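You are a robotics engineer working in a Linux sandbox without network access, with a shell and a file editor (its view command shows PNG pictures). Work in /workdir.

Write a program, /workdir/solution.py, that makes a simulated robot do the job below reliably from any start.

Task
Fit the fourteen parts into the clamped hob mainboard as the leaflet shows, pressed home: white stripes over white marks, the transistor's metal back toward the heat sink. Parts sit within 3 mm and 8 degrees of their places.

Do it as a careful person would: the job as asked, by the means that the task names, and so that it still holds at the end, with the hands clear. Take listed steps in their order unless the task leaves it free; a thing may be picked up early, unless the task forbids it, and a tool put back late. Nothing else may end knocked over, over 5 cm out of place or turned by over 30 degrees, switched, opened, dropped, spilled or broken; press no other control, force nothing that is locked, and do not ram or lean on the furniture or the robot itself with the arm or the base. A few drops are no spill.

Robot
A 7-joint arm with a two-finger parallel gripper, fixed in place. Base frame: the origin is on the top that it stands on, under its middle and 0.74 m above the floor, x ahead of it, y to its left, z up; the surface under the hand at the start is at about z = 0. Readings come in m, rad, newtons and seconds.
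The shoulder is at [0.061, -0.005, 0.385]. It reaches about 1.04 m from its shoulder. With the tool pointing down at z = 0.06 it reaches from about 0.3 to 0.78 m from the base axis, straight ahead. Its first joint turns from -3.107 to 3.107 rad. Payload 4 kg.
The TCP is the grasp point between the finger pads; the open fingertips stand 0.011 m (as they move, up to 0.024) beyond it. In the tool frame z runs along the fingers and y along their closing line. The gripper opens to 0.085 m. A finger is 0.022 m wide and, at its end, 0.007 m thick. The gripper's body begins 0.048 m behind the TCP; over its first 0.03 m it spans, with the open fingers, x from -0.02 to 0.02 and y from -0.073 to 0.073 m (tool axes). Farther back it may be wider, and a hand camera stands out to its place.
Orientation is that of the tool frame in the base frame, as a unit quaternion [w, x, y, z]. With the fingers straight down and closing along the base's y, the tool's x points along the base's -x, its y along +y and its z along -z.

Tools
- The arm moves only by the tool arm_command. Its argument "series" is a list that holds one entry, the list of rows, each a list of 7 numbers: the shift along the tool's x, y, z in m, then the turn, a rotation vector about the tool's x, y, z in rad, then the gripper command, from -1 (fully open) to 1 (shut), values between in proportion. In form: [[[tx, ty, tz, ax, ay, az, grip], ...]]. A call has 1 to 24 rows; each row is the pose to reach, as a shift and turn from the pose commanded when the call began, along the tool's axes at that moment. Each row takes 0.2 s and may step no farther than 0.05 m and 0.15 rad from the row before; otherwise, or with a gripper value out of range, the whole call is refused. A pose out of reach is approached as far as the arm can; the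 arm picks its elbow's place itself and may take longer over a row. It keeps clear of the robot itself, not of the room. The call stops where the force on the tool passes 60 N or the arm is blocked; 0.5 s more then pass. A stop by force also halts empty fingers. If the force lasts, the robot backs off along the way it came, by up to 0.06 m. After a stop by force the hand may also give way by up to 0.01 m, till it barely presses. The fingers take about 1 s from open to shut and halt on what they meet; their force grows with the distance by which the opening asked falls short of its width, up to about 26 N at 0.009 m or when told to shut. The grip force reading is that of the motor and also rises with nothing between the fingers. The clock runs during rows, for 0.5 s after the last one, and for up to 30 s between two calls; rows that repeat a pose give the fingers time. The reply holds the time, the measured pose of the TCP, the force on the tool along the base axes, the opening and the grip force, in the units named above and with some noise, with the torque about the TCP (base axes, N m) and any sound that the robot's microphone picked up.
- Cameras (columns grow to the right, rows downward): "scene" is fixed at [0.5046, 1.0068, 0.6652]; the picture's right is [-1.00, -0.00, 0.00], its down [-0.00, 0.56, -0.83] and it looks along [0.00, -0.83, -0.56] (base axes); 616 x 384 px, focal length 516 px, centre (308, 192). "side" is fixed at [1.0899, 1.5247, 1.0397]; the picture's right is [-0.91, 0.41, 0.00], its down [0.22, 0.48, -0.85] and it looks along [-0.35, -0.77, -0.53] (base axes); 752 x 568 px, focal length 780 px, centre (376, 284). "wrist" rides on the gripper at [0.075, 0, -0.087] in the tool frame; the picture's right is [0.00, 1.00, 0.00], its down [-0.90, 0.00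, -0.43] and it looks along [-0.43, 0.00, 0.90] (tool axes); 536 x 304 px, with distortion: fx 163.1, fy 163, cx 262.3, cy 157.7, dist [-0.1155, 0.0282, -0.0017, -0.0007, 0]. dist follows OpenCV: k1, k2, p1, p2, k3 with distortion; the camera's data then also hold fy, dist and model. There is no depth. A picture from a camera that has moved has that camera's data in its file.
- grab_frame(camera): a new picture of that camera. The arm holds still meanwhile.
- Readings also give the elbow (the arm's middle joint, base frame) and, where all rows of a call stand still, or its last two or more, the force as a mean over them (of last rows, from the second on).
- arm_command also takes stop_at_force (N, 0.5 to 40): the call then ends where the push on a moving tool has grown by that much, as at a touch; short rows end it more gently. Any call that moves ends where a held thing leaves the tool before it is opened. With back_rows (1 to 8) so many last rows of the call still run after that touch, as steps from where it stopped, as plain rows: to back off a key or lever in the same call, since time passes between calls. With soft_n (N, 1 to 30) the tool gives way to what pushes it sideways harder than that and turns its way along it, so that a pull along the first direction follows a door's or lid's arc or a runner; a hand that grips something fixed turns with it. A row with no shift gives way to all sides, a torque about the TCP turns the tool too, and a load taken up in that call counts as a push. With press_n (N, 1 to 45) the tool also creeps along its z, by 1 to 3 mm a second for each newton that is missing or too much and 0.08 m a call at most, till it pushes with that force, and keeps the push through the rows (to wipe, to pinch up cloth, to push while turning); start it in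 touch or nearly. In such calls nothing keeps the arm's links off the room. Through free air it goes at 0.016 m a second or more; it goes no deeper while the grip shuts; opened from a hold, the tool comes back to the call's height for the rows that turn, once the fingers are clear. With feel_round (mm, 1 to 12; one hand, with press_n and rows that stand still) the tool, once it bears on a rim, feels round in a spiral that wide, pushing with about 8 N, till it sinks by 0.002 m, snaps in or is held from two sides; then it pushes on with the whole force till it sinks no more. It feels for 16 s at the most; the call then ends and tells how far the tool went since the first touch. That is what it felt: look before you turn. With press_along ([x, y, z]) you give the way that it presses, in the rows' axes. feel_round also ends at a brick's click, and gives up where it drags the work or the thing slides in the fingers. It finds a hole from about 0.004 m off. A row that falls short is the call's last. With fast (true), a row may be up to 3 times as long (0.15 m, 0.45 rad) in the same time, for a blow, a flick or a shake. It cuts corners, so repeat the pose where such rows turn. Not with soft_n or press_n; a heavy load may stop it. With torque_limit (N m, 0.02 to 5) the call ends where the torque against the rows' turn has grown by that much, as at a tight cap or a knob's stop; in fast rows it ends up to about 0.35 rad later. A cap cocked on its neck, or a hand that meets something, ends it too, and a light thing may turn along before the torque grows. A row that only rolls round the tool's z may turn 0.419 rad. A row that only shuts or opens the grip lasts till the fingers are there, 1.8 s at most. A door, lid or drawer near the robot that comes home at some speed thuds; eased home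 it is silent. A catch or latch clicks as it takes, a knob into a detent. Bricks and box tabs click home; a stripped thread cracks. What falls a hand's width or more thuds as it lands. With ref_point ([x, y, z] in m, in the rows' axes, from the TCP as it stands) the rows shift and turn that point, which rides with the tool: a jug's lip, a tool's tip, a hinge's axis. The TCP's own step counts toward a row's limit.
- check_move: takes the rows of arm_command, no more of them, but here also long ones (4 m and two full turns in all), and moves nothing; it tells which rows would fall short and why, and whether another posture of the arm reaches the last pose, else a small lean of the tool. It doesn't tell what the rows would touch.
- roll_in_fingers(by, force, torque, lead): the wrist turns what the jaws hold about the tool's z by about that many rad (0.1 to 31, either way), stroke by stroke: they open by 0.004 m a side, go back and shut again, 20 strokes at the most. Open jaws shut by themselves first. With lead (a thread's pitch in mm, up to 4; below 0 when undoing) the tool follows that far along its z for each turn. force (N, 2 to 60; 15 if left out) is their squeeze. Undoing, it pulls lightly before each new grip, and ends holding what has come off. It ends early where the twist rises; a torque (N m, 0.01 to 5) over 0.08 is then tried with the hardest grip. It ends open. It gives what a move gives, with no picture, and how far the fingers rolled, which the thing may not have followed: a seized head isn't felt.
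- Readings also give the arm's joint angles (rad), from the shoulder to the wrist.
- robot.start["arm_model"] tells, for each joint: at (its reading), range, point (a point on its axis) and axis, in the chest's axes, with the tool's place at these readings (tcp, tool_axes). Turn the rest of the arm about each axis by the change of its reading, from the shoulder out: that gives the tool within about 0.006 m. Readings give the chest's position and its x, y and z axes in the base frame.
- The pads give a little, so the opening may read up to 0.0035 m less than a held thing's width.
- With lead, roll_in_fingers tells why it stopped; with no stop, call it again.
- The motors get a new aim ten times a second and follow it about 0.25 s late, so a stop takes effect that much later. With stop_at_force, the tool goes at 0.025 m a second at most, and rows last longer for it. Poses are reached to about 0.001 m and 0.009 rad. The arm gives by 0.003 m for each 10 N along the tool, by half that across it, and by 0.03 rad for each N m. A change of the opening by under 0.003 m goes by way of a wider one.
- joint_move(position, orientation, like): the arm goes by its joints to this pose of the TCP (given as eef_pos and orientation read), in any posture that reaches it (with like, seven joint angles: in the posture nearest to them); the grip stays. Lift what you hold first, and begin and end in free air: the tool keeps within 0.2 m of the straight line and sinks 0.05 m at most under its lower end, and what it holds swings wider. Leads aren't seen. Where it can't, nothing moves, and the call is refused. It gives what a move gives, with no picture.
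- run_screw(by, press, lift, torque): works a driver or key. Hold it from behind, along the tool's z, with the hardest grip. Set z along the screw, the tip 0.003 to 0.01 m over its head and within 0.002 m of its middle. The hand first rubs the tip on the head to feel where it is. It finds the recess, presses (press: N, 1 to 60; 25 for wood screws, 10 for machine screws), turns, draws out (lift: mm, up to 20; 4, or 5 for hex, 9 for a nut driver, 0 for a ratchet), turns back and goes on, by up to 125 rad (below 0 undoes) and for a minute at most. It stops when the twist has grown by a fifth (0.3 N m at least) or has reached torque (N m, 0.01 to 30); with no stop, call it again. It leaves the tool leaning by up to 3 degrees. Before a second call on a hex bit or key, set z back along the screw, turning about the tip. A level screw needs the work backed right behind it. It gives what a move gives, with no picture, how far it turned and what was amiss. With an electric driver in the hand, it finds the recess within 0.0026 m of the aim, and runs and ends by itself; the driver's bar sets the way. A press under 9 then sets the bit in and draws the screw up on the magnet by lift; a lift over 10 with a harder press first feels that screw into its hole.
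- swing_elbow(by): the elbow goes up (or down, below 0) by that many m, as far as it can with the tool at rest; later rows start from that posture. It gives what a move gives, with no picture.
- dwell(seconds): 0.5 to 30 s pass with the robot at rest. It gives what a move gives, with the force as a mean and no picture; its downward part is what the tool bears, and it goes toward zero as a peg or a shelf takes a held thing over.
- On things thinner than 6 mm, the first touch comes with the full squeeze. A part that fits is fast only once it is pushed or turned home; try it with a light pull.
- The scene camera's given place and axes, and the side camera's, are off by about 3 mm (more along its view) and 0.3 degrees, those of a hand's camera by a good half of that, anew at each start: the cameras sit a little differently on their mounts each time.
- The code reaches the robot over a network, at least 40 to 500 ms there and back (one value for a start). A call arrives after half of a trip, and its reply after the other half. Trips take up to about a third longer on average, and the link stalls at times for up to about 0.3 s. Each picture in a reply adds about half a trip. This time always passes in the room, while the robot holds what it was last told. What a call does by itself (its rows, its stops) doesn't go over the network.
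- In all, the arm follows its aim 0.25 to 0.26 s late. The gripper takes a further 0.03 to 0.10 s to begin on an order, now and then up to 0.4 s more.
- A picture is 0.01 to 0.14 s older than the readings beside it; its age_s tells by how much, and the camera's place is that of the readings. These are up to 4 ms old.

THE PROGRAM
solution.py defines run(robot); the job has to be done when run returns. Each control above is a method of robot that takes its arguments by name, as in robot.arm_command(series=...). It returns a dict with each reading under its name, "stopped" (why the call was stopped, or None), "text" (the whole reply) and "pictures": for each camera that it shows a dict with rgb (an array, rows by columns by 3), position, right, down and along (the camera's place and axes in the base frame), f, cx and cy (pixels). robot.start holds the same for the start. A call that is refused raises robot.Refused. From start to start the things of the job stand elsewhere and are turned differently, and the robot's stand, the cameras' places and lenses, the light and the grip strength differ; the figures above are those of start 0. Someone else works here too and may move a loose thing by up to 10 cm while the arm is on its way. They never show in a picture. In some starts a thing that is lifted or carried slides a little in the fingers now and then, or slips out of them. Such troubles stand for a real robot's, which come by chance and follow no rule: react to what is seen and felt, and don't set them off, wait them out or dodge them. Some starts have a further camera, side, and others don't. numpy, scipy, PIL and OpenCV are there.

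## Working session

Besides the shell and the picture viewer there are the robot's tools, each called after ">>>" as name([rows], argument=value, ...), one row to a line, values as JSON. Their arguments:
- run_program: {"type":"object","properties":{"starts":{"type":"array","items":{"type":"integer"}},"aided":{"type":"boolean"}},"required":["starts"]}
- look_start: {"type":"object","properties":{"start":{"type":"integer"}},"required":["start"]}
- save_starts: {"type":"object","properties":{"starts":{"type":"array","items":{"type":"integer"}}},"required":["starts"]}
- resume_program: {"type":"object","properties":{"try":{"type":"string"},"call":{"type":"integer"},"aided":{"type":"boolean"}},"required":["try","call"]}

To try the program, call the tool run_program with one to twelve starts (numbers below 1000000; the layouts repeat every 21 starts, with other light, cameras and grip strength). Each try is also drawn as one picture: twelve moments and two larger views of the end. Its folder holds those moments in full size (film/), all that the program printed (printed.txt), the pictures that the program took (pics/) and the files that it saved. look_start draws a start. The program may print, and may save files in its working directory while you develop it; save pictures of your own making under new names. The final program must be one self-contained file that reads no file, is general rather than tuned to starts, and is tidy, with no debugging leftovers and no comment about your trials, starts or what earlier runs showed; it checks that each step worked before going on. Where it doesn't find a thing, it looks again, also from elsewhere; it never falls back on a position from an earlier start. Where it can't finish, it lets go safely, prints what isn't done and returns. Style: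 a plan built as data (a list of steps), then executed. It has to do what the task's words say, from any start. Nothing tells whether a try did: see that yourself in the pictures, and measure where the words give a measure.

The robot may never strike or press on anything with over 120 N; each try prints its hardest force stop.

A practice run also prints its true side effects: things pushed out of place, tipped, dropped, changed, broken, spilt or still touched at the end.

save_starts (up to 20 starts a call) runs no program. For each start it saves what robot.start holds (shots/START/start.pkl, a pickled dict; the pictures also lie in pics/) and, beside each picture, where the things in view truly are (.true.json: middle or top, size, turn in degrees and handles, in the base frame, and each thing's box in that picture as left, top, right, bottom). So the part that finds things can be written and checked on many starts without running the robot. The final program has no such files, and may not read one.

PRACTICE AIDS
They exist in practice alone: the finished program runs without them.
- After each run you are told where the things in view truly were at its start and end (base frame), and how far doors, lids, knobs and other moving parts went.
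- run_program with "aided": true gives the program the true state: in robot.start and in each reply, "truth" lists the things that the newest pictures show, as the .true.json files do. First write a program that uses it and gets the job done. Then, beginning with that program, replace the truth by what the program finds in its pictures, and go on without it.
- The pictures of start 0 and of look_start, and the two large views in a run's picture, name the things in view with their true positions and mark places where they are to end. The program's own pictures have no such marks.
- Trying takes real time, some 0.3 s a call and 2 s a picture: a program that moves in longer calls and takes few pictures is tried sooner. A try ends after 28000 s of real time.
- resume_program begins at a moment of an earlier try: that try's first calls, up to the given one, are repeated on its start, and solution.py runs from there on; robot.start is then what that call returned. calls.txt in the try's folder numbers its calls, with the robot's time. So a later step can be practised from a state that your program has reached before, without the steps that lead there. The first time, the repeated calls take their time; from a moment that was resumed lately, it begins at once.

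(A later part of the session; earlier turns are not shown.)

```bash
cd /workdir && cat src/a_geom.py src/b_parts.py
```

```text
import functools
import itertools
from dataclasses import dataclass, field

import cv2
import numpy as np
from scipy.optimize import least_squares
from scipy.spatial import ConvexHull
from scipy.spatial.transform import Rotation

MM = 0.001
DEG = np.pi / 180
X, Y, Z = np.eye(3)


# ---------------------------------------------------------------- geometry

def unit(v):
    return np.asarray(v, float) / (np.linalg.norm(v) + 1e-12)


def turn(vector):
    return cv2.Rodrigues(np.asarray(vector, float))[0]


def turn_vector(R):
    return Rotation.from_matrix(R).as_rotvec()


def wrap(angle):
    return (angle + np.pi) % (2 * np.pi) - np.pi


def frame(R=None, at=(0, 0, 0)):
    T = np.eye(4)
    T[:3, 3] = at
    if R is not None:
        T[:3, :3] = R
    return T


def inverse(T):
    return frame(T[:3, :3].T, -T[:3, :3].T @ T[:3, 3])


def apply(T, points):
    return np.asarray(points) @ T[:3, :3].T + T[:3, 3]


def shifted(T, by):
    return frame(T[:3, :3], T[:3, 3] + by)


def turned(T, vector, about):
    R = turn(vector)
    return frame(R @ T[:3, :3], about + R @ (T[:3, 3] - about))


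def gap(A, B):
    """Distance and angle between two poses."""
    return np.linalg.norm(A[:3, 3] - B[:3, 3]), np.linalg.norm(turn_vector(A[:3, :3].T @ B[:3, :3]))


def between(A, B, s):
    R = A[:3, :3] @ turn(s * turn_vector(A[:3, :3].T @ B[:3, :3]))
    return frame(R, A[:3, 3] + s * (B[:3, 3] - A[:3, 3]))


def swing(a, b):
    """The smallest rotation that takes direction a to direction b."""
    axis = np.cross(a, b)
    angle = np.arctan2(np.linalg.norm(axis), np.dot(a, b))
    return turn(angle * unit(axis if angle < 3.1415 else np.cross(a, X if abs(a[0]) < 0.9 else Y)))


def lattice(*axes):
    return np.array(list(itertools.product(*axes)), float)


def box_skin(low, high, step):
    """Points on the surface of a box."""
    points = lattice(*[np.linspace(a, b, int(np.ceil((b - a) / step)) + 1) for a, b in zip(low, high)])
    return points[(np.isclose(points, low) | np.isclose(points, high)).any(1)]


def tube_skin(radius, heights, count=14):
    angles = np.arange(count) * 2 * np.pi / count
    return np.array([[radius * np.cos(a), radius * np.sin(a), z] for z in heights for a in angles])



# ---------------------------------------------------------------- what things look like, in mm

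PIN = 6 * MM
BOARD_SIZE = np.array([216, 133]) * MM
BOARD_TOP = 20 * MM
FOAM_SIZE = np.array([190, 146]) * MM
FOAM_TOP = 14 * MM
LEAFLET_FOOT = np.array([420, 193]) * MM
LEAFLET_SLANT = 27 * DEG
SHARP = ('black', 'brown', 'grey', 'white', 'yellow', 'green', 'blue', 'purple')


class Solid:
    """A convex prism of one paint: an outline across one axis, and its ends along that axis."""

    def __init__(self, paint, outline, low, high, axis=2):
        self.paint, self.ends = paint, np.array([low, high]) * MM
        self.outline = np.array(outline, float) * MM
        self.axes = np.eye(3)[[i for i in range(3) if i != axis] + [axis]]
        self.edges = np.roll(self.outline, -1, 0) - self.outline
        self.out = np.array([unit(edge[::-1] * (1, -1)) for edge in self.edges])
        self.out *= np.sign(self.out[0] @ (self.outline[0] - self.outline.mean(0)))
        self.normals = np.vstack([np.c_[self.out, 0 * self.out[:, 0]], -Z, Z]) @ self.axes
        self.offsets = np.r_[(self.out * self.outline).sum(1), self.ends * (-1, 1)]
        self.corners = np.array([(*corner, end) for corner in self.outline for end in self.ends]) @ self.axes

    def patches(self, step):
        """Small pieces of the faces, and strips along their edges, as rows of middle and normal times area."""
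        def spread(low, high):
            count = max(1, round(abs(high - low) / step))
            return low + (high - low) * (np.arange(count) + 0.5) / count

        def rows(flat, heights, normal, area):
            points = np.array([(*point, height) for point in flat for height in heights])
            return np.c_[points @ self.axes, np.tile(normal @ self.axes * area / len(points), (len(points), 1))]

        cap = lattice(*map(spread, self.outline.min(0), self.outline.max(0)))
        cap = cap[(cap @ self.out.T <= self.offsets[:-2]).all(1)]
        lids, heights, tall = list(zip(self.ends[:, None], (-Z, Z))), spread(*self.ends), np.ptp(self.ends)
        faces, strips = [rows(cap, end, way, cv2.contourArea(np.float32(self.outline))) for end, way in lids], []
        for i, (corner, edge) in enumerate(zip(self.outline, self.edges)):
            length, out = np.linalg.norm(edge), np.r_[self.out[i], 0]
            line = corner + np.outer(spread(0, length), edge / length)
            faces.append(rows(line, heights, out, length * tall))
            strips += [rows(line, end, normal, length * MM) for end, way in lids for normal in (way, out)]
            if self.out[i] @ self.out[i - 1] < 0.8:
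                strips += [rows([corner], heights, np.r_[self.out[k], 0], tall * MM) for k in (i, i - 1)]
        return [(self.paint, np.vstack(faces))] + [('edge', np.vstack(strips))] * (self.paint in SHARP)


def block(paint, length, width, low, high, x=0, y=0):
    return Solid(paint, np.array([(-1, -1), (1, -1), (1, 1), (-1, 1)]) * (length / 2, width / 2) + (x, y), low, high)


def arc(radius, start=0, end=337.5, count=16):
    angles = np.linspace(start, end, count) * DEG
    return radius * np.c_[np.cos(angles), np.sin(angles)]


class Thing:
    """Solids that move together."""

    def __init__(self, solids, pose=None):
        self.solids, self.pose = solids, pose
        self.normals = np.vstack([solid.normals for solid in solids]).astype(np.float32)
        self.offsets = np.concatenate([solid.offsets for solid in solids]).astype(np.float32)
        self.starts = np.cumsum([0] + [len(solid.offsets) for solid in solids[:-1]])
        self.corners = np.vstack([solid.corners for solid in solids])
        self.centre = (self.corners.min(0) + self.corners.max(0)) / 2
        self.radius = np.linalg.norm(self.corners - self.centre, axis=1).max()

    def cast(self, eye, rays):
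        """For rays from the eye, in the thing's own frame: how far along each it is met, by each solid."""
        along = self.normals @ rays.T.astype(np.float32) + np.float32(1e-12)
        reach = (self.offsets - self.normals @ eye.astype(np.float32))[:, None] / along
        enter = np.maximum.reduceat(np.where(along < 0, reach, -np.inf), self.starts)
        leave = np.minimum.reduceat(np.where(along < 0, np.inf, reach), self.starts)
        return np.where((enter < leave) & (enter > 0), enter, np.inf)

    def boxes(self):
        bounds = [(solid.corners.min(0), solid.corners.max(0)) for solid in self.solids]
        return [(self.pose @ frame(at=(low + high) / 2), (high - low) / 2) for low, high in bounds]


class Part(Thing):
    """A part's own frame has its origin under the body's middle, z up and x along the board when it is fitted."""

    def __init__(self, name, seat, pins, solids, shape='box', turns=(0, 180), stands=False):
        self.name, self.shape, self.turns, self.stands = name, shape, turns, stands
        self.fitted, self.missed, self.failed = False, [], []
        self.lead = 0.03 if turns == (0,) else 0.008
        self.seat = np.r_[np.array(seat) * MM, 0]
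        body = np.vstack([solid.corners for solid in solids])
        self.size = np.r_[2 * np.abs(body[:, :2]).max(0), body[:, 2].max()]
        self.middle = Z * self.size[2] / 2
        pins = [np.append(pin, 0)[:2] for pin in pins]
        self.pins = np.array([(*pin, 0) for pin in pins]).reshape(-1, 3) * MM
        super().__init__(solids + [block('pin', 0.6, 0.6, -PIN / MM, -0.5, *pin) for pin in pins])
        self.paints = sorted({'edge'} | {solid.paint for solid in self.solids})
        self.fine, self.coarse = self.surface(self.radius / 14), self.surface(self.radius / 6)
        areas = np.bincount(self.fine[2], np.linalg.norm(self.fine[1], axis=1), len(self.paints))
        self.telling = max((area * (1 if paint == 'black' else 3), paint) for area, paint in zip(areas, self.paints) if paint in PAINTS)[1]
        self.hull = self.corners[ConvexHull(self.corners).vertices]
        self.skin = np.vstack([self.coarse[0][::4], self.hull])
        self.rests = self.balances()

    def boxes(self):
        return [(self.pose @ frame(at=self.middle), self.size / 2)]

    def balances(self):
        """The directions in the part's frame that may point up when it lies still on a level surface."""
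        planes = ConvexHull(self.hull).equations
        normals, heights = planes[:, :3], -planes[:, :3] @ self.middle - planes[:, 3]
        steady = ((normals * heights[:, None]) @ normals.T - heights < 1e-5).all(1)
        ups = [Z] if self.shape == 'rod' else [Z, -Z, Y, X] if self.shape == 'can' else [Z, -Z]
        for up in -normals[steady][np.argsort(heights[steady])] if self.shape != 'rod' else ():
            if abs(up[2]) < 0.95 and all((turn(angle * DEG * Z) @ up) @ other < 0.9 for angle in self.turns for other in ups[2:]):
                ups.append(up)
        return ups

    def surface(self, step):
        """The middles, the normals times the areas, and the paints' numbers of patches that cover the part."""
        patches = [item for solid in self.solids for item in solid.patches(step)]
        paints = np.concatenate([[self.paints.index(paint)] * len(rows) for paint, rows in patches])
        points, areas = np.hsplit(np.vstack([rows for _, rows in patches]).astype(np.float32), 2)
        outside = points + 0.02 * MM * areas / np.linalg.norm(areas, axis=1, keepdims=True)
        bare = np.maximum.reduceat(outside @ self.normals.T - self.offsets, self.starts, 1).min(1) > 0
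        return points[bare], areas[bare], paints[bare]


def printed_box(paint, length, width, height):
    return [block(paint, length, width, 0, height), block('print', 0.65 * length, 4.5, height - 0.1, height + 0.05)]


def can_capacitor(paint, radius, height):
    stripe = np.vstack([arc(radius + 0.3, 148, 212, 4), [(-0.62 * radius, -0.3 * radius), (-0.62 * radius, 0.3 * radius)]])
    return [Solid(paint, arc(radius), 0, height), Solid('white', stripe, 3, height + 0.05),
            Solid('any', arc(0.6 * radius), 1, height + 0.1)]


def parts_list():
    """The parts in the leaflet's order, with their seats on the board."""
    return [
        Part('heat sink', (-56, 42), (-28, 28),
             [block('metal', 80, 28, 0, 5)] + [block(*fin, x) for x in np.linspace(-39.2, 39.2, 13)
                                               for fin in (('metal', 1.6, 27.8, 4, 31.9), ('ridge', 0.8, 28, 5, 32))], stands=True),
        Part('transistor', (-82, 23), (-5.4, 0, 5.4),
             [block('black', 16, 3.6, 0, 21, y=-0.7), block('any', 15.5, 1.4, 0, 20.9, y=1.8), block('ridge', 15, 0.6, 20, 21, y=1.8)], turns=(0,)),
        Part('rectifier', (-36, 23), (-12.5, -2.5, 5, 12.5),
             [Solid('brown', [(-15, 0), (15, 0), (15, 20), (-10, 20), (-15, 15)], -2.5, 2.5, 1)], turns=(0,)),
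        Part('black capacitor', (80, 42), (-15, 15), printed_box('black', 36, 17, 28)),
        Part('ring choke', (24, 42), (-8, 8),
             [block('black', 26, 14, 0, 3), Solid('copper', arc(16.5) + (0, 19.5), -4.5, 4.5, 1),
              Solid('copper', arc(13.5) + (0, 19.5), -7.9, 7.9, 1), Solid('any', arc(7) + (0, 19.5), -8, 8, 1)], 'ring'),
        Part('transformer', (78, 0), ((-6, -6), (6, -6), (-6, 6), (6, 6)),
             [block('black', 17, 17, 0, 2), block('black', 21, 7, 2, 21), block('red', 13.5, 19, 3.5, 18)], stands=True),
        Part('grey capacitor', (20, 0), (-13, 13), printed_box('grey', 32, 19, 30)),
        Part('control card', (-58, -6), (-12, 5, 12),
             [block('black', 30, 4, 0, 4), block('green', 40, 1.6, 4, 28), block('black', 18, 2, 11, 21, -5, -1.8),
              block('any', 10, 0.4, 9, 23, 11, -1)], turns=(0,)),
        Part('relay', (4, -42), (-6, 6), printed_box('white', 19, 16, 16)),
        Part('yellow capacitor', (-34, -42), (-10.5, 10.5), printed_box('yellow', 27, 13, 22)),
        Part('fuse', (-82, -42), (), [Solid(paint, arc(3.15, 0, 330, 12) + (0, 3.15), low, high, 0) for paint, low, high in
                                      (('metal', -16, -10), ('white', -10, 10), ('metal', 10, 16))], 'rod'),
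        Part('buzzer', (93, -42), (-5, 5), [Solid('black', arc(8), 0, 14), Solid('brass', arc(1.9), 1, 14.05)], 'can'),
        Part('purple can', (64, -42), (-2.5, 2.5), can_capacitor('purple', 6, 21), 'can', turns=(0,)),
        Part('blue can', (36, -42), (-3.75, 3.75), can_capacitor('blue', 7.5, 25), 'can', turns=(0,)),
    ]


def board_solids():
    return [block('slate', 248, 144, -20, -2), block('orange', 216, 133, -2, 0),
            *[block('any', 14, 14, -2, 3, x) for x in (-112, 112)], *[block('any', 7, 10, 0, 11, x, -42) for x in (-94, -70)],
            block('white', 9, 18, -1, 0.05, 29, -42), block('white', 8, 16, -1, 0.05, 58, -42)]


def foam_solids():
    length, width = FOAM_SIZE / MM
    return [block('pink', length, width, -2, 0), block('shade', length + 1, width + 1, -FOAM_TOP / MM, -1)]


def leaflet_solids():
    """A block whose front is the leaflet's slanting face."""
    return [block('any', LEAFLET_FOOT[0] / MM + 10, 174, 0, 302, y=84)]


def stand_solids():
    return [block('any', 220, 360, -5, 105, 20, 45), block('any', 120, 120, 0, 500, 60), block('any', 220, 220, 0, 60)]


def hand_solids(width):
    """Generous bounds of what the hand hides from its camera."""
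    tip, inner = fingertip(width) / MM, width / 2 / MM
    fingers = [block('any', length, thick + 1, tip - 40, tip - short, y=side * (inner + back + thick / 2))
               for side in (-1, 1) for length, thick, back, short in ((23, 7, 0, -0.5), (16, 7, 7, 6))]
    return fingers + [Solid('any', [(-inner - 17, tip - 33), (inner + 17, tip - 33), (85, -66), (85, -80), (-85, -80), (-85, -66)],
                            -20, 20, 0)]
```

```bash
cd /workdir && cat src/c_arm.py src/d_world.py
```

```text
# ---------------------------------------------------------------- the arm

STROKE = 0.085
LOOK_OPENING = 0.02
DOWNWARD = np.diag([1.0, -1.0, -1.0])


def fingertip(width):
    """How far the fingertips stand beyond the TCP at this opening."""
    link = 0.05715
    return 0.011 + link * (np.sqrt(1 - (width / 2 / link - 0.1045) ** 2) - 0.769)


def grip_for(opening):
    return float(np.clip(1 - 2 * opening / STROKE, -1, 1))


class Kinematics:
    def __init__(self, start):
        model, chest = start['arm_model'], np.array(start['chest position'])
        self.zero, self.limits = np.array(model['at']), np.array(model['range'])
        self.points = np.array(model['point']) + chest
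        self.axes = np.array([unit(axis) for axis in model['axis']])
        self.tool = frame(Rotation.from_matrix(np.array(model['tool_axes']).T).as_matrix(), model['tcp'] + chest)
        self.skew = np.array([np.cross(np.eye(3), axis) for axis in self.axes])
        tool, points, _ = self.forward(np.zeros(7))
        self.shoulder = np.array([*points[0, :2], points[1, 2]])
        self.upper, self.lower, self.hand = np.diff([*points[[1, 3, 5], 2], tool[2, 3]])

    def forward(self, joints):
        delta = (np.asarray(joints) - self.zero)[:, None, None]
        turns = np.eye(3) + np.sin(delta) * self.skew + (1 - np.cos(delta)) * self.skew @ self.skew
        R, t, points, axes = np.eye(3), np.zeros(3), np.empty((7, 3)), np.empty((7, 3))
        for i in range(7):
            points[i], axes[i] = R @ self.points[i] + t, R @ self.axes[i]
            R = R @ turns[i]
            t = points[i] - R @ self.points[i]
        return frame(R, t) @ self.tool, points, axes

    def margin(self, joints):
        return np.minimum(joints - self.limits[:, 0], self.limits[:, 1] - joints).min(-1)

    def postures(self, T):
        """Postures with the elbow up that put the tool at T, as (ease, joints), the easiest first."""
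        reach = T[:3, 3] - self.hand * T[:3, 2] - self.shoulder
        length = np.linalg.norm(reach)
        if not 0.262 < length < self.upper + self.lower - 0.012 or np.hypot(*reach[:2]) < 0.15:
            return []
        ahead = reach / length
        up = unit(Z - ahead * ahead[2])
        cosine = (self.upper ** 2 + length ** 2 - self.lower ** 2) / (2 * self.upper * length)
        found = []
        for swivel in (0, 0.35, -0.35, 0.7, -0.7):
            arm = cosine * ahead + np.sqrt(1 - cosine ** 2) * turn(swivel * ahead) @ up
            forearm = (reach - self.upper * arm) / self.lower
            j1, j2 = np.arctan2(arm[1], arm[0]), np.arccos(arm[2])
            R = turn(j1 * Z) @ turn(j2 * Y)
            x, y, z = R.T @ forearm
            j3, j4 = -np.arctan2(y, x), np.arccos(np.clip(z, -1, 1))
            W = (R @ turn(-j3 * Z) @ turn(j4 * Y)).T @ T[:3, :3] @ np.diag([-1, -1, 1])
            for side in (1, -1):
                j5, j6 = -np.arctan2(side * W[1, 2], side * W[0, 2]), side * np.arccos(np.clip(W[2, 2], -1, 1))
                j7 = -np.arctan2(side * W[2, 1], -side * W[2, 0])
                joints = np.array([j1, j2, j3, j4, j5, j6, j7])
                room = self.margin(joints)
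                if room > 0.08 and abs(j5) < 2.1:
                    found.append((min(room, 0.5) - 0.3 * abs(swivel) - 0.03 * abs(j5), joints))
        return sorted(found, key=lambda item: -item[0])

    def track(self, joints, poses):
        """The posture in which the least joint motion through these poses ends, or None if it meets a limit."""
        for T in poses:
            for _ in range(6):
                tool, points, axes = self.forward(joints)
                miss = np.r_[T[:3, 3] - tool[:3, 3], 0.3 * cv2.Rodrigues(T[:3, :3] @ tool[:3, :3].T)[0].ravel()]
                if np.linalg.norm(miss) < 2 * MM:
                    break
                jacobian = np.vstack([np.cross(axes, tool[:3, 3] - points).T, 0.3 * axes.T])
                step = jacobian.T @ np.linalg.solve(jacobian @ jacobian.T + 1e-4 * np.eye(6), miss)
                joints = joints + step * min(1, 0.25 / np.abs(step).max())
            if self.margin(joints) < 0.04 or np.linalg.norm(miss) > 5 * MM or points[3, 2] < 0.36:
                return None
        return joints

    def ease(self, T):
        found = self.postures(T)
        return found[0][0] if found else -np.inf

    def bearing(self, T):
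        """A pose as azimuth, radius, height, lean and roll about the arm's column."""
        x, y = T[:2, 3] - self.shoulder[:2]
        azimuth = np.arctan2(y, x)
        R = turn(-azimuth * Z) @ T[:3, :3]
        lean = swing(-Z, R[:, 2])
        level = lean.T @ R
        return np.array([azimuth, np.hypot(x, y), T[2, 3], *turn_vector(lean)[:2], np.arctan2(level[1, 0], level[0, 0])])

    def pose(self, bearing):
        azimuth, radius, height, lean_x, lean_y, roll = bearing
        R = turn(azimuth * Z) @ turn([lean_x, lean_y, 0]) @ turn(roll * Z) @ DOWNWARD
        return frame(R, [*(self.shoulder[:2] + radius * np.array([np.cos(azimuth), np.sin(azimuth)])), height])


class Arm:
    def __init__(self, robot):
        self.robot, self.kinematics, self.grip = robot, Kinematics(robot.start), -1.0
        self.read(robot.start)
        self.aim = self.pose

    def read(self, reply):
        w, x, y, z = reply['orientation']
        self.pose = frame(Rotation.from_quat([x, y, z, w]).as_matrix(), reply['eef_pos'])
        self.joints, self.force = np.array(reply['joint angles']), np.array(reply['force'])
        self.width, self.stopped, self.reply = reply['width'], reply['stopped'], reply

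    def rows(self, poses, grips):
        steps = [inverse(self.aim) @ T for T in poses]
        return [[*map(float, S[:3, 3]), *map(float, turn_vector(S[:3, :3])), float(g)] for S, g in zip(steps, grips)]

    def follow(self, poses, grips=None, **options):
        """Run the tool through these poses; tells whether it got to the last one."""
        grips = [self.grip] * len(poses) if grips is None else grips
        for i in range(0, len(poses), 22):
            batch = poses[i:i + 22]
            self.read(self.robot.arm_command(series=[self.rows(batch, grips[i:i + 22])], **options))
            self.aim, self.grip = batch[-1], grips[i + len(batch) - 1]
            short = 'out of reach' in self.reply['text']
            if self.stopped or short or 'press_n' in options:
                self.aim = self.pose
            if self.stopped or short:
                return False
        return True

    def line(self, start, end, step=0.045, angle=0.13):
        distance, turning = gap(start, end)
        count = max(1, int(np.ceil(max(distance / step, turning / angle))))
        return [between(start, end, (k + 1) / count) for k in range(count)]

    def move(self, T, step=0.045, rest=1, **options):
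        return self.follow(self.line(self.aim, T, step) + [T] * rest, **options)

    def open_to(self, width, wait=0):
        self.follow([self.aim] * (1 + wait), [grip_for(width)] * (1 + wait))

    def rest(self):
        """Wait until the tool has caught up with its aim."""
        for _ in range(3):
            before = self.pose
            if gap(before, self.aim)[0] < 1.8 * MM:
                return
            self.follow([self.aim])
            if gap(before, self.pose)[0] < 0.5 * MM:
                break
        if gap(self.pose, self.aim)[0] > 2.5 * MM:
            self.aim = self.pose

    def rise(self, height):
        """Go straight up, also past a stop."""
        goal = shifted(self.aim, Z * height)
        if height > 0 and not self.move(goal, step=0.008 if height < 0.07 else 0.03, rest=0):
            self.move(shifted(self.aim, Z * max(goal[2, 3] - self.aim[2, 3], 0)), step=0.008, rest=0)

    def settle(self, T, within=0.5 * MM, tries=3, **options):
        """Trim the aim until the measured pose is T."""
        for _ in range(tries):
            miss = T[:3, 3] - self.pose[:3, 3]
            twist = turn_vector(T[:3, :3] @ self.pose[:3, :3].T)
            if np.linalg.norm(miss) < within and np.linalg.norm(twist) < 0.005:
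                break
            if not self.move(frame(turn(twist) @ self.aim[:3, :3], self.aim[:3, 3] + 0.8 * miss), **options):
                break

    def jump(self, T, joints):
        x, y, z, w = map(float, Rotation.from_matrix(T[:3, :3]).as_quat())
        try:
            self.read(self.robot.joint_move(position=T[:3, 3].tolist(), orientation=[w, x, y, z], like=joints.tolist()))
        except self.robot.Refused:
            return False
        self.aim = self.pose
        return not self.stopped

    def lift_elbow(self):
        self.read(self.robot.swing_elbow(by=0.25))


# ---------------------------------------------------------------- keeping clear, and choosing grips

PAD = 22 * MM
HAND = np.vstack([box_skin((-20, -38, -100), (20, 38, -48), 13), tube_skin(39, (-100, -120, -140)),
                  tube_skin(48, np.arange(-160, -400, -30)), box_skin((-56, -19, -124), (-33, 19, -83), 13),
                  box_skin((40, -46, -173), (83, 46, -144), 23),
                  [(x, y, z) for x, z in ((62, -93), (74, -88), (86, -83), (98, -107), (74, -118), (50, -110))
                   for y in (-14, 0, 14)]]) * MM
FINGER = np.vstack([lattice(np.linspace(-11, 11, 7), (0, 3.3, 6.7), (0, -4, -9, -16, -26, -37)),
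                    lattice((-7.5, 0, 7.5), (10, 13.7), (-6.5, -12, -18, -25, -32)),
                    [(x, y, z) for x in (-17, -6, 6, 17) for y, z in ((8, -39), (17, -39), (24, -43), (31, -48),
                                                                     (36, -56), (36, -70), (36, -85))]]) * MM


def finger_points(width):
    points = FINGER + [0, width / 2, fingertip(width)]
    return np.vstack([points, points * [1, -1, 1]])


class Obstacles:
    """The table and a set of boxes, each given as its pose and half size."""

    def __init__(self, boxes, table):
        self.table = table
        self.back = np.array([inverse(T) for T, _ in boxes]).reshape(-1, 4, 4)
        self.half = np.array([half for _, half in boxes]).reshape(-1, 3)

    def distances(self, points, which=slice(None)):
        back = self.back[which]
        over = np.abs(points @ back[:, :3, :3].transpose(0, 2, 1) + back[:, None, :3, 3]) - self.half[which, None]
        return np.sqrt((np.maximum(over, 0) ** 2).sum(-1)) + np.minimum(over.max(-1), 0)

    def clearance(self, points, enough=0.03):
        middle = (points.min(0) + points.max(0)) / 2
        near = self.distances(middle[None])[:, 0] < np.linalg.norm(points.max(0) - middle) + enough
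        return min(enough, points[:, 2].min() - self.table, self.distances(points, near).min(initial=1))

    def shortfall(self, T, widths, fingers, body):
        """By how much the hand at T lacks these clearances at these openings; at most zero if it is clear."""
        lack = fingers - self.clearance(apply(T, np.vstack([finger_points(w) for w in widths])), fingers + 0.01)
        return max(lack, body - self.clearance(apply(T, HAND), body + 0.01))

    def above(self, T, points, margin):
        """The pose raised until these points of the tool have this much room."""
        while T[2, 3] < 0.5 and (lack := margin - self.clearance(apply(T, points), margin + 0.01)) > 0:
            T = shifted(T, Z * max(lack, 2 * MM))
        return T


@dataclass
class Grip:
    """The tool's pose in the part's frame."""
    hand: np.ndarray
    width: float
    hold: float


def contact_patch(part, axis):
    """Points of the part's middle section that pads closing along this axis would bear on, and the width there."""
    x, y, z = (np.linspace(-s / 2, s / 2, int(s / (1.3 * MM)) + 2) for s in part.size)
    line = np.linspace(-0.7, 0.7, 2) * MM
    if part.shape == 'can' and abs(axis[2]) < 0.5:
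        return part.middle + lattice(line, z) @ np.stack([np.cross(Z, axis), Z]), part.size[0]
    if part.shape == 'rod':
        return part.middle + lattice(line, x) @ np.stack([np.cross(X, axis), X]), part.size[1]
    along = np.argmax(np.abs(axis))
    points = lattice(*[[0] if i == along else values for i, values in enumerate((x, y, z))])
    if part.shape == 'ring' and along == 0:
        points = lattice([0], y, (part.size[2] - part.size[0]) / 2 + np.linspace(-2, 2, 4) * MM)
    if along == 2:
        return part.middle - Z * PIN / 2 + points, part.size[2] + PIN
    return part.middle + points, part.size[along]


def closing_axes(part, pose):
    """Directions in the part's frame along which the fingers may close, as it lies."""
    up = pose[2, :3]
    if part.shape == 'rod':
        return [unit(np.cross(X, up))]
    if part.shape == 'can' and abs(up[2]) < 0.95:
        return [unit(np.cross(Z, up))] + [Z] * int(abs(up[2]) < 0.3)
    if part.shape == 'can':
        return [turn(angle * Z) @ X for angle in np.arange(0, 180, 30) * DEG]
    return [axis for axis in (X, Y, Z) if abs(axis @ up) < 0.62]


def best_grip(part, axes, places, least):
    """The firmest grip with these tool axes that is clear at each place (pose, obstacles, play, clearance)."""
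    patch, width = contact_patch(part, axes[:, 1])
    flat, across = (patch - part.middle) @ axes[:, [0, 2]], (patch[0] - part.middle) @ axes[:, 1]
    step = 1.0 * MM
    span = np.abs(flat[:, 0]).max() + 8 * MM
    tips = lattice(np.arange(-int(span / step), int(span / step) + 1) * step,
                   np.arange(flat[:, 1].min() + 2 * MM, min(flat[:, 1].max() + 6 * MM, flat[:, 1].min() + 0.03), step))
    inside = np.minimum(PAD / 2 - np.abs(flat[:, 0] - tips[:, :1]), tips[:, 1:] - flat[:, 1])
    cover = np.clip(inside / (2 * MM), 0, 1)
    weight = cover.sum(1) + 1e-9
    centre = cover @ flat / weight[:, None]
    spread = np.sqrt(np.maximum(cover @ (flat ** 2).sum(1) / weight - (centre ** 2).sum(1), 0))
    lever = np.linalg.norm((centre @ axes[:, [0, 2]].T)[:, :2], axis=1)
    hold = 5 * np.tanh(spread / (5 * MM)) - 0.12 * lever / MM - 0.03 * np.abs(centre[:, 0] - tips[:, 0]) / MM
    hold -= 0.02 * (tips[:, 1] - flat[:, 1].min()) / MM
    hold[spread < least] = -np.inf
    while np.isfinite(hold.max()):
        i = np.argmax(hold)
        hand = frame(axes, part.middle + axes @ [tips[i, 0], across, tips[i, 1] - fingertip(width)])
        for pose, obstacles, play, clear in places:
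            lack = obstacles.shortfall(pose @ hand, (width, min(width + 2 * play, STROKE)), clear, clear + 4 * MM)
            if lack > 0:
                hold[np.linalg.norm(tips - tips[i], axis=1) < max(lack, step / 2)] = -np.inf
                break
        else:
            return Grip(hand, width, hold[i])
    return None


def tool_axes(part, pose, tilts):
    """Tool axes in the part's frame for each way to close on it, with the fingers tilted by these angles."""
    for axis in closing_axes(part, pose):
        down = unit(axis * (axis @ pose[2, :3]) - pose[2, :3])
        for y, tilt in itertools.product((axis, -axis), tilts):
            z = turn(tilt * DEG * y) @ down
            yield np.stack([np.cross(y, z), y, z], 1), tilt
```

```bash
cd /workdir && cat src/e_board.py src/f_sight.py
```

```text
# ---------------------------------------------------------------- pictures and the board

TABLE_GREEN = np.array([78, 116, 100], np.float32)
PAINTS = {  # colour beside that green, and the spreads of hue and of brightness
    'black': ((27, 27, 26), 0.045, 0.7), 'grey': ((80, 83, 84), 0.02, 0.55), 'white': ((135, 137, 130), 0.02, 0.55),
    'metal': ((80, 83, 77), 0.035, 0.6), 'brown': ((31, 24, 22), 0.04, 0.6), 'yellow': ((144, 123, 30), 0.05, 0.5),
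    'copper': ((88, 60, 20), 0.09, 0.5), 'red': ((105, 35, 29), 0.08, 0.5), 'green': ((24, 62, 31), 0.07, 0.5),
    'brass': ((85, 68, 31), 0.07, 0.5), 'purple': ((68, 41, 94), 0.05, 0.5), 'blue': ((32, 54, 110), 0.06, 0.5),
}
BACKDROPS = {
    'table': ((60, 89, 76), 0.012, 0.55), 'pink': ((135, 92, 102), 0.02, 0.45), 'orange': ((142, 104, 42), 0.04, 0.4),
    'slate': ((52, 54, 55), 0.025, 0.6), 'shade': ((44, 34, 36), 0.035, 0.6),
}
STRAY = 0.15


def likeness(colours, paint):
    """How much likelier these colours are under this paint than any colour is; STRAY stands for all that it misses."""
    if paint not in PAINTS | BACKDROPS:
        return np.ones(colours.shape[:-1], np.float32)
    colour, hue, brightness = (PAINTS | BACKDROPS)[paint]
    level = np.maximum(colours @ unit(colour).astype(np.float32), 1)
    spread = hue + 1.2 / level
    misfit = ((colours ** 2).sum(-1) / level ** 2 - 1) / spread ** 2 + (np.log(level / np.linalg.norm(colour)) / brightness) ** 2
    return STRAY + 0.15 / (spread ** 2 * brightness) / (1 + np.maximum(misfit, 0) / 5) ** 4


def contrast(likely, otherwise):
    return np.tanh(0.3 * np.log(likely / otherwise))


def purities(colours, behind):
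    """For each paint, how far these colours may be taken for it rather than for another paint or the backdrop."""
    likely = {paint: likeness(colours, paint) for paint in PAINTS}
    best = np.maximum(np.max(list(likely.values()), 0) / 4, behind)
    return {paint: np.maximum(value - behind, 0) / (value + best) for paint, value in likely.items()}


def white_balance(rgb):
    """The gains that bring the table in this picture to its standard green."""
    pixels = rgb.reshape(-1, 3).astype(np.float32)
    red, green, blue = pixels.T
    greenish = (green > 1.25 * red) & (green < 2 * red) & (green > 0.95 * blue) & (green < 1.5 * blue) & (green > 45)
    return TABLE_GREEN / np.median(pixels[greenish], 0) if greenish.sum() > 2000 else np.ones(3, np.float32)


@functools.lru_cache
def pixel_rays(shape, focal, centre, distortion):
    pixels = np.stack(np.meshgrid(np.arange(shape[1]), np.arange(shape[0])), -1).astype(float)
    matrix = np.array([[focal[0], 0, centre[0]], [0, focal[1], centre[1]], [0, 0, 1]])
    flat = cv2.undistortPointsIter(pixels.reshape(-1, 1, 2), matrix, np.array(distortion), None, None, (1, 30, 0))
    rays = np.dstack([flat.reshape(*shape, 2), np.ones(shape)])
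    return (rays / np.linalg.norm(rays, axis=-1, keepdims=True)).astype(np.float32)


class Picture:
    def __init__(self, data, gains, hand=None):
        self.rgb, self.hand = (data['rgb'] * gains).astype(np.float32), [hand] if hand else []
        axes = Rotation.from_matrix(np.stack([data['right'], data['down'], data['along']], 1)).as_matrix()
        self.given = self.pose = frame(axes, data['position'])
        self.focal, self.centre = (data['f'], data.get('fy', data['f'])), (data['cx'], data['cy'])
        self.distortion = tuple(map(float, data.get('dist', np.zeros(5))))
        self.rays = pixel_rays(self.rgb.shape[:2], self.focal, self.centre, self.distortion)

    def mounted(self, mount):
        """Correct the camera's given place by a shift and a turn in its own axes."""
        self.pose = self.given @ frame(turn(mount[3:]), mount[:3])
        return self

    def pixels(self, x, y, z):
        """The columns and rows of points given in the camera's axes."""
        ahead = (z > 0) & (x * x + y * y < 7 * z * z)
        x, y = (value / np.where(ahead, z, np.inf) for value in (x, y))
        k1, k2, p1, p2, k3 = self.distortion
        r2 = x * x + y * y
        gain = 1 + r2 * (k1 + r2 * (k2 + r2 * k3)) + 2 * (p1 * y + p2 * x)
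        return (np.where(ahead, (x * gain + p2 * r2) * self.focal[0] + self.centre[0], -100),
                (y * gain + p1 * r2) * self.focal[1] + self.centre[1])

    def project(self, points):
        return np.stack(self.pixels(*np.moveaxis(apply(inverse(self.pose), points), -1, 0)), -1)

    def sample(self, points, image=None):
        """The picture's values at a grid of points in the room; not a number where it doesn't show them."""
        pixels = self.project(points).astype(np.float32)
        values = cv2.remap(self.rgb if image is None else image.astype(np.float32), pixels, None, cv2.INTER_LINEAR)
        values[((pixels < 2) | (pixels > np.array(self.rgb.shape[1::-1]) - 3)).any(-1)] = np.nan
        return values

    def render(self, things, window=np.s_[:, :]):
        """The depths and the paints that these things and the hand would show."""
        eye, rays = self.pose[:3, 3], self.rays[window] @ self.pose[:3, :3].T.astype(np.float32)
        shape, rays = rays.shape[:2], rays.reshape(-1, 3)
        depth, paints = np.full(len(rays), 9, np.float32), np.full(len(rays), 'any', 'U6')
        for thing in [*things, *self.hand]:
            toward = apply(thing.pose, thing.centre) - eye
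            reach = toward @ toward - thing.radius ** 2
            near = np.flatnonzero(rays @ toward > (np.sqrt(reach) if reach > 0 else -np.inf))
            if len(near):
                hits = thing.cast(apply(inverse(thing.pose), eye), rays[near] @ thing.pose[:3, :3])
                first = hits.min(0) < depth[near]
                depth[near[first]] = hits.min(0)[first]
                paints[near[first]] = np.array([solid.paint for solid in thing.solids])[hits[:, first].argmin(0)]
        return depth.reshape(shape), paints.reshape(shape)


class Sheet:
    """A grid of cells on the x-y plane of a frame, centred on its origin."""

    def __init__(self, pose, size, cell):
        self.pose, self.cell = pose, cell
        self.count = np.round(np.array(size) / cell).astype(int)
        self.points = self.place(np.stack(np.meshgrid(*map(np.arange, self.count)), -1))

    def local(self, cells):
        return (np.asarray(cells) - (self.count - 1) / 2) * self.cell

    def place(self, cells):
        return self.local(cells) @ self.pose[:3, :2].T + self.pose[:3, 3]

    def cells(self, local):
        return np.asarray(local)[..., :2] / self.cell + (self.count - 1) / 2

    def peaks(self, votes, apart, count):
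        """The highest votes and their cells, this far apart."""
        votes, found = votes.copy(), []
        for _ in range(count):
            _, vote, _, cell = cv2.minMaxLoc(votes)
            found.append((vote, cell))
            cv2.circle(votes, cell, int(apart / self.cell), -1, -1)
        return found

    def rectangles(self, evidence, size, rim, yaws, count=1):
        """Rectangles of this size with the most evidence inside and the least on a rim round them: (vote, pose)."""
        votes, half = [], np.array(size) / 2
        reach = int((np.linalg.norm(half) + rim) / self.cell)
        grid = np.stack(np.meshgrid(*[np.arange(-reach, reach + 1) * self.cell] * 2), -1)
        for yaw in yaws:
            beyond = (np.abs(grid @ turn(yaw * Z)[:2, :2]) - half).max(-1)
            kernel = np.clip(-2 * beyond / self.cell, -1, 1) * (beyond < rim) * np.where(beyond < -rim, 0.3, 1)
            kernel = (kernel / np.abs(kernel).sum()).astype(np.float32)
            votes.append(cv2.filter2D(evidence.astype(np.float32), -1, kernel, borderType=cv2.BORDER_CONSTANT))
        best = np.argmax(votes, 0)
        return [(vote, frame(self.pose[:3, :3] @ turn(yaws[best[y, x]] * Z), self.place((x, y))))
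                for vote, (x, y) in self.peaks(np.max(votes, 0), min(size), count)]


def find_rectangles(evidence, around, span, size, count=1, yaws=np.arange(-90, 90, 5) * DEG):
    """Seek rectangles in the plane of a frame, roughly and then finely; the best come first."""
    sheet, found = Sheet(around, span, 5 * MM), []
    for _, pose in sheet.rectangles(evidence(sheet.points), size, 15 * MM, yaws, count):
        close = Sheet(pose, np.add(size, 0.06), MM)
        found += close.rectangles(evidence(close.points), size, 6 * MM, np.arange(-4, 4.1, 0.5) * DEG)
    return sorted(found, key=lambda item: -item[0])


def boards_in(picture, around, span):
    """Orange rectangles of the board's size, as (vote, pose), turned so that the white marks are in front."""
    def orange(points):
        red, green, blue = np.moveaxis(picture.sample(points), -1, 0)
        return np.where((red > green) & (green > 1.4 * blue) & (red > 45), 1, np.where(np.isnan(red), 0, -1))

    found = []
    for vote, pose in find_rectangles(orange, frame(at=(*around[:2], BOARD_TOP)), (span, span), BOARD_SIZE, 3):
        blue = np.nan_to_num(picture.sample(Sheet(pose, (0.216, 0.132), MM).points)[..., 2])
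        backwards = blue[14:34, 130:172].mean() < blue[::-1, ::-1][14:34, 130:172].mean()
        found.append((vote, pose @ frame(turn(np.pi * backwards * Z))))
    return found


def holes_in(picture, board, holes, loose):
    """The numbers and pixels of the board's holes that this picture shows."""
    sheet = Sheet(board, (0.24, 0.13), 0.25 * MM)
    red = np.nan_to_num(picture.sample(sheet.points)[..., 0])
    usable = cv2.blur((red > 0.3 * np.percentile(red, 80)).astype(np.float32), (33, 33)) > 0.9
    level = np.log(np.maximum(red, 5))
    spots = (cv2.GaussianBlur(level, (0, 0), 1.6) - cv2.GaussianBlur(level, (0, 0), 4.8)) * usable
    reach, best = 32 if loose else 6, (np.inf, None)
    for scale, yaw in lattice(np.linspace(0.95, 1.05, 13), np.linspace(-0.03, 0.03, 9)) if loose else [(1, 0)]:
        cells = sheet.cells(scale * holes @ turn(yaw * Z).T).round().astype(int)
        votes = sum(spots[y - reach:y + reach + 1, x - reach:x + reach + 1] for x, y in cells)
        if votes.min() < best[0]:
            best = votes.min(), cells + np.unravel_index(votes.argmin(), votes.shape)[::-1] - reach
    numbers, pixels = [], []
    offsets = np.stack(np.meshgrid(np.arange(-5, 6), np.arange(-5, 6)), -1)
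    for number, (x, y) in enumerate(best[1]):
        window = spots[y - 5:y + 6, x - 5:x + 6]
        dx, dy = offsets.reshape(-1, 2)[window.argmin()]
        x, y = x + dx, y + dy
        if max(abs(dx), abs(dy)) < 5 and window.min() < -0.025 and usable[y - 8:y + 9, x - 8:x + 9].all():
            weight = np.maximum(window.min() / 2 - spots[y - 5:y + 6, x - 5:x + 6], 0)
            numbers.append(number)
            pixels.append(picture.project(sheet.place((x, y) + np.tensordot(weight, offsets, 2) / weight.sum())))
    return np.array(numbers, int), np.reshape(pixels, (-1, 2))


def calibrate(pictures, board, holes):
    """The board's pose, the hand camera's mounting error, and the share of the holes that agree with them."""
    def unpack(values):
        return frame(turn(values[3] * Z), values[:3]), values[4:]

    def residuals(values):
        pose, mount = unpack(values)
        misses = [(picture.mounted(mount).project(apply(pose, holes[numbers])) - pixels).ravel()
                  for picture, (numbers, pixels) in zip(pictures, seen)]
        return np.concatenate([mount / [0.01, 0.01, 0.02, 0.015, 0.015, 0.015], [(values[2] - BOARD_TOP) / 0.003], *misses])

    values = np.r_[board[:3, 3], np.arctan2(board[1, 0], board[0, 0]), np.zeros(6)]
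    for loose in (True, True, False):
        board, mount = unpack(values)
        seen = [holes_in(picture.mounted(mount), board, holes, loose) for picture in pictures]
        values = least_squares(residuals, values, loss='soft_l1', f_scale=0.3, x_scale='jac').x
    misses = np.linalg.norm(residuals(values)[7:].reshape(-1, 2), axis=1)
    return *unpack(values), (misses < 0.7).sum() / (len(holes) * len(pictures))



# ---------------------------------------------------------------- finding a part's pose in pictures

def backdrop(colours, paints):
    """The likeness of these colours to the paints that are expected there or close by."""
    likely = np.zeros(paints.shape, np.float32)
    for paint in np.unique(paints):
        near = cv2.dilate((paints == paint).astype(np.uint8), np.ones((4, 4)))
        likely = np.maximum(likely, near * likeness(colours, paint) * (8 if paint == 'any' else 1))
    return likely + 2 * STRAY


class View:
    """What one picture says about a part near a place: for each of its paints, how much each pixel speaks for it."""

    def __init__(self, picture, part, place, others):
        self.picture, self.part, self.eye = picture, part, picture.pose[:3, 3]
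        ball = picture.project(place + (part.radius + 15 * MM) * 0.85 * lattice(*[(-1, 0, 1)] * 3))
        self.low = np.maximum(ball[ball[:, 0] > -100].min(0).astype(int), 0)
        high = ball.max(0).astype(int)
        self.window = np.s_[self.low[1]:high[1], self.low[0]:high[0]]
        self.depth, paints = picture.render(others, self.window)
        colours = picture.rgb[self.window]
        behind = backdrop(colours, paints)
        self.purity, self.strange = purities(colours, behind), 1 / (1 + (behind / 1.5) ** 2)
        level = np.log(colours + 25)
        glint = cv2.morphologyEx(level.min(-1), cv2.MORPH_TOPHAT, cv2.getStructuringElement(cv2.MORPH_ELLIPSE, (7, 7)))
        glint = np.tanh((glint - 0.1) / 0.2)
        slope = np.sqrt(sum((np.gradient(level, axis=axis) ** 2).mean(-1) for axis in (0, 1)))
        edge = np.log(0.3 + slope / 0.06)
        marks = {'pin': 5 * glint, 'ridge': 3 * glint, 'edge': edge, 'print': 1 + edge, 'any': 0 * edge}
        layers = [marks[paint] if paint in marks else contrast(likeness(colours, paint), behind) for paint in part.paints]
        self.height = len(colours) + 2
        self.evidence = np.vstack([np.pad(layer, ((0, 2), (0, 0))) for layer in layers]).astype(np.float32)

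    def shown(self, pose, surface):
        """The patches of the part's surface that it doesn't hide itself."""
        eye = apply(inverse(pose), self.eye).astype(np.float32)
        points, areas, paints = surface
        facing = np.flatnonzero(((eye - points) * areas).sum(1) > -0.1 * np.linalg.norm(eye) * np.linalg.norm(areas, axis=1))
        rays = points[facing] + 0.03 * MM * areas[facing] / np.linalg.norm(areas[facing], axis=1, keepdims=True) - eye
        hits = self.part.cast(eye, rays).min(0)
        keep = facing[(hits > 0.999) | ((rays * areas[facing]).sum(1) > 0)]
        return points[keep].T, areas[keep].T, paints[keep]

    def tally(self, poses, shown):
        """For each pose and patch: the evidence at its pixel, and how many pixels it covers in plain sight."""
        points, areas, paints = shown
        local = (inverse(self.picture.pose) @ poses).astype(np.float32)
        x, y, z = np.moveaxis(local[:, :3, :3] @ points + local[:, :3, 3:], 1, 0)
        eyes = -np.einsum('kij,ki->kj', local[:, :3, :3], local[:, :3, 3])
        distance = np.sqrt(x * x + y * y + z * z)
        cover = np.maximum(eyes @ areas - (points * areas).sum(0), 0) / distance ** 3 * self.picture.focal[0] ** 2
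        columns, rows = (np.float32(value - low) for value, low in zip(self.picture.pixels(x, y, z), self.low))
        cover *= cv2.remap(self.depth, columns, rows, cv2.INTER_NEAREST) > distance - 2 * MM
        return cv2.remap(self.evidence, columns, rows + np.float32(paints * self.height), cv2.INTER_LINEAR), cover

    def agreement(self, pose):
        """The pixels that bear out the part at this pose, and those that it would cover or leave unexplained round it."""
        depth, paints = self.picture.render([Thing(self.part.solids, pose)], self.window)
        covered = depth < self.depth
        core = covered & np.isin(paints, list(PAINTS))
        scale = self.picture.focal[0] / np.linalg.norm(self.eye - apply(pose, self.part.middle))
        away = cv2.distanceTransform(np.uint8(~covered), cv2.DIST_L2, 3)
        borne = sum(self.purity[paint][core & (paints == paint)].sum() for paint in np.unique(paints[core]))
        return borne, core.sum() + self.strange[(away > 1.5) & (away < 1.5 + 7 * MM * scale)].sum() + 15


def views_of(part, place, pictures, others, count):
    """Views from those pictures that show the place best."""
    def blur(picture):
        pixel = picture.project(place)
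        if not (12 < pixel[0] < picture.rgb.shape[1] - 12 and 12 < pixel[1] < picture.rgb.shape[0] - 12):
            return np.inf
        x, y = pixel.astype(int)
        distance = np.linalg.norm(picture.pose[:3, 3] - place)
        depth = picture.render(others, np.s_[y - 4:y + 5:2, x - 4:x + 5:2])[0]
        return distance / picture.focal[0] if (depth > distance - 0.012).mean() > 0.5 else np.inf

    ranked = sorted(((blur(picture), i) for i, picture in enumerate(pictures)))
    return [View(pictures[i], part, place, others) for size, i in ranked[:count] if size < min(3 * ranked[0][0], 4 * MM)]


def resting(part, turns, places, level):
    """The part turned in these ways, with its middle over these places and its lowest point on this level."""
    poses = np.tile(np.eye(4), (len(turns), 1, 1))
    poses[:, :3, :3] = turns
    poses[:, :2, 3] = (places - turns @ part.middle)[:, :2]
    poses[:, 2, 3] = level - (turns[:, 2] @ part.hull.T).min(1)
    return poses


def climb(part, pose, views, surface, free, strides):
    """Improve the pose on its level, tilting it or not; gives its score and the pose."""
    def scores(steps):
        spins, rolls = (Rotation.from_rotvec(way / part.radius).as_matrix() for way in (steps[:, 3:6], steps[:, 6:] * 3 * Z))
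        poses = resting(part, spins @ pose[:3, :3] @ rolls, apply(pose, part.middle) + steps[:, :3], level)
        return poses, sum(np.einsum('kn,kn->k', *view.tally(poses, patches)) for view, patches in zip(views, shown))

    level = apply(pose, part.hull)[:, 2].min()
    for number, stride in enumerate(strides):
        if number % 4 == 0 or number == len(strides) - 1:
            shown = [view.shown(pose, surface) for view in views]
        axes = np.eye(7)[[0, 1, 5] + [3, 4] * free + [6] * bool(part.shape == 'can' and abs(pose[2, 2]) < 0.9)] * stride * MM
        _, (here, *around) = scores(np.vstack([0 * axes[:1], axes, -axes]))
        ahead, back = np.reshape(around, (2, -1))
        best = np.clip((ahead - back) / 2 / np.maximum(2 * here - ahead - back, np.abs(ahead - back).max() / 3 + 1e-6), -1.5, 1.5)
        poses, values = scores(np.outer((0, 0.5, 1, 2), best @ axes))
        pose = poses[values.argmax()]
    return values.max(), pose


def difference(part, A, B):
    """The angle between two poses, but for turns that leave the part as it was."""
    if part.shape == 'rod':
        return np.arccos(min(abs(A[:3, 0] @ B[:3, 0]), 1))
    relative = A[:3, :3].T @ B[:3, :3]
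    return min(np.arccos(np.clip((np.trace(turn(angle * DEG * Z) @ relative) - 1) / 2, -1, 1)) for angle in part.turns)


def lean_of(part, pose):
    """By how much the pose is off the nearest way of lying on a level surface."""
    up = pose[2, :3]
    if part.shape == 'rod':
        return np.arcsin(min(abs(up[0]), 1))
    if part.shape == 'can':
        return min(abs(np.arccos(np.clip(up[2], -1, 1)) - np.arccos(rest[2])) for rest in part.rests)
    return np.arccos(min(1, max(turn(angle * DEG * Z) @ rest @ up for rest in part.rests for angle in part.turns)))


def distinct(part, found, count, angle=25 * DEG):
    """The best of these (score, pose, free) that differ from one another."""
    kept = []
    for item in sorted(found, key=lambda item: -item[0]):
        if len(kept) < count and all(difference(part, item[1], other[1]) > angle or item[2] != other[2] for other in kept):
            kept.append(item)
    return kept


def seeds(part, place, levels, leaning):
    """Ways in which the part may rest or lean near the place, as (pose, free)."""
    found = []
    for level, up in itertools.product(levels, part.rests):
        span = 180 if part.shape == 'rod' or abs(up[2]) > 0.99 and 180 in part.turns else 360
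        turns = np.array([turn(yaw * DEG * Z) @ swing(up, Z) for yaw in range(0, span, 30)])
        for sunk in (0, PIN) if up[2] > 0.99 and level > PIN and len(part.pins) else (0,):
            found += [(pose, False) for pose in resting(part, turns, place, level - sunk)]
    turns = Rotation.random(150, random_state=0).as_matrix()
    return found + [(pose, True) for pose in resting(part, turns, place, min(levels)) if leaning]


def fit_of(pose, views):
    """From 0 to about 0.7: how well the part at this pose accounts for what the views show."""
    borne, claimed = np.sum([view.agreement(pose) for view in views], 0)
    return borne / claimed


@dataclass
class Estimate:
    pose: np.ndarray
    fit: float
    match: float
    lead: float
    leaning: bool


def estimate(part, place, views, levels, obstacles, thorough=True):
    """The pose that explains the views best, the share of it that matches, and its lead over other poses."""
    def room(pose):
        return obstacles.distances(apply(pose, part.skin[part.skin[:, 2] >= 0])).min(initial=1) / MM

    def improve(items, surface, strides, count):
        better = []
        for _, pose, free in items:
            score, pose = climb(part, pose, views, surface, free, strides)
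            doubt = 0.02 * max(-room(pose) - 2.5, 0) + free * (0.04 + min(0.03 * max(room(pose) - 2, 0), 0.15))
            if not free or lean_of(part, pose) > 6 * DEG:
                better.append((score - doubt * abs(score), pose, free))
        return distinct(part, better, count)

    starts = seeds(part, place, levels, thorough and obstacles.distances(place[None]).min() < part.radius + 8 * MM)
    found = sorted(((*climb(part, pose, views[:3], part.coarse, False, (3,)), free) for pose, free in starts), key=lambda item: -item[0])
    level, leaning = (distinct(part, [item for item in found if item[2] == free], count, 15 * DEG)
                      for free, count in ((False, 30 if thorough else 8), (True, 14)))
    found = improve(level + leaning, part.coarse, (3, 2, 2, 1), 12 if thorough else 2)
    hops = [(0, pose @ frame(at=X * way * part.size[0] / 12), free) for _, pose, free in found[:2] for way in (-1, 1)]
    found = improve(found + hops * ('ridge' in part.paints), part.fine, (1.5, 1, 1, 0.5, 0.5), 6)
    if thorough:
        found = improve(found + [(0, pose, True) for _, pose, free in found[:2] if not free], part.fine, (1, 1, 0.7, 0.5, 0.3, 0.3), 8)
    score, pose, free = found[0]
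    cover = sum(view.tally(pose[None], view.shown(pose, part.fine))[1].sum() for view in views)
    rival = max([other[0] for other in found if difference(part, pose, other[1]) > 25 * DEG], default=0)
    return Estimate(pose, fit_of(pose, views) / max(-room(pose) / 5, 1), score / (cover + 1), (score - rival) / (cover + 1), free)
```

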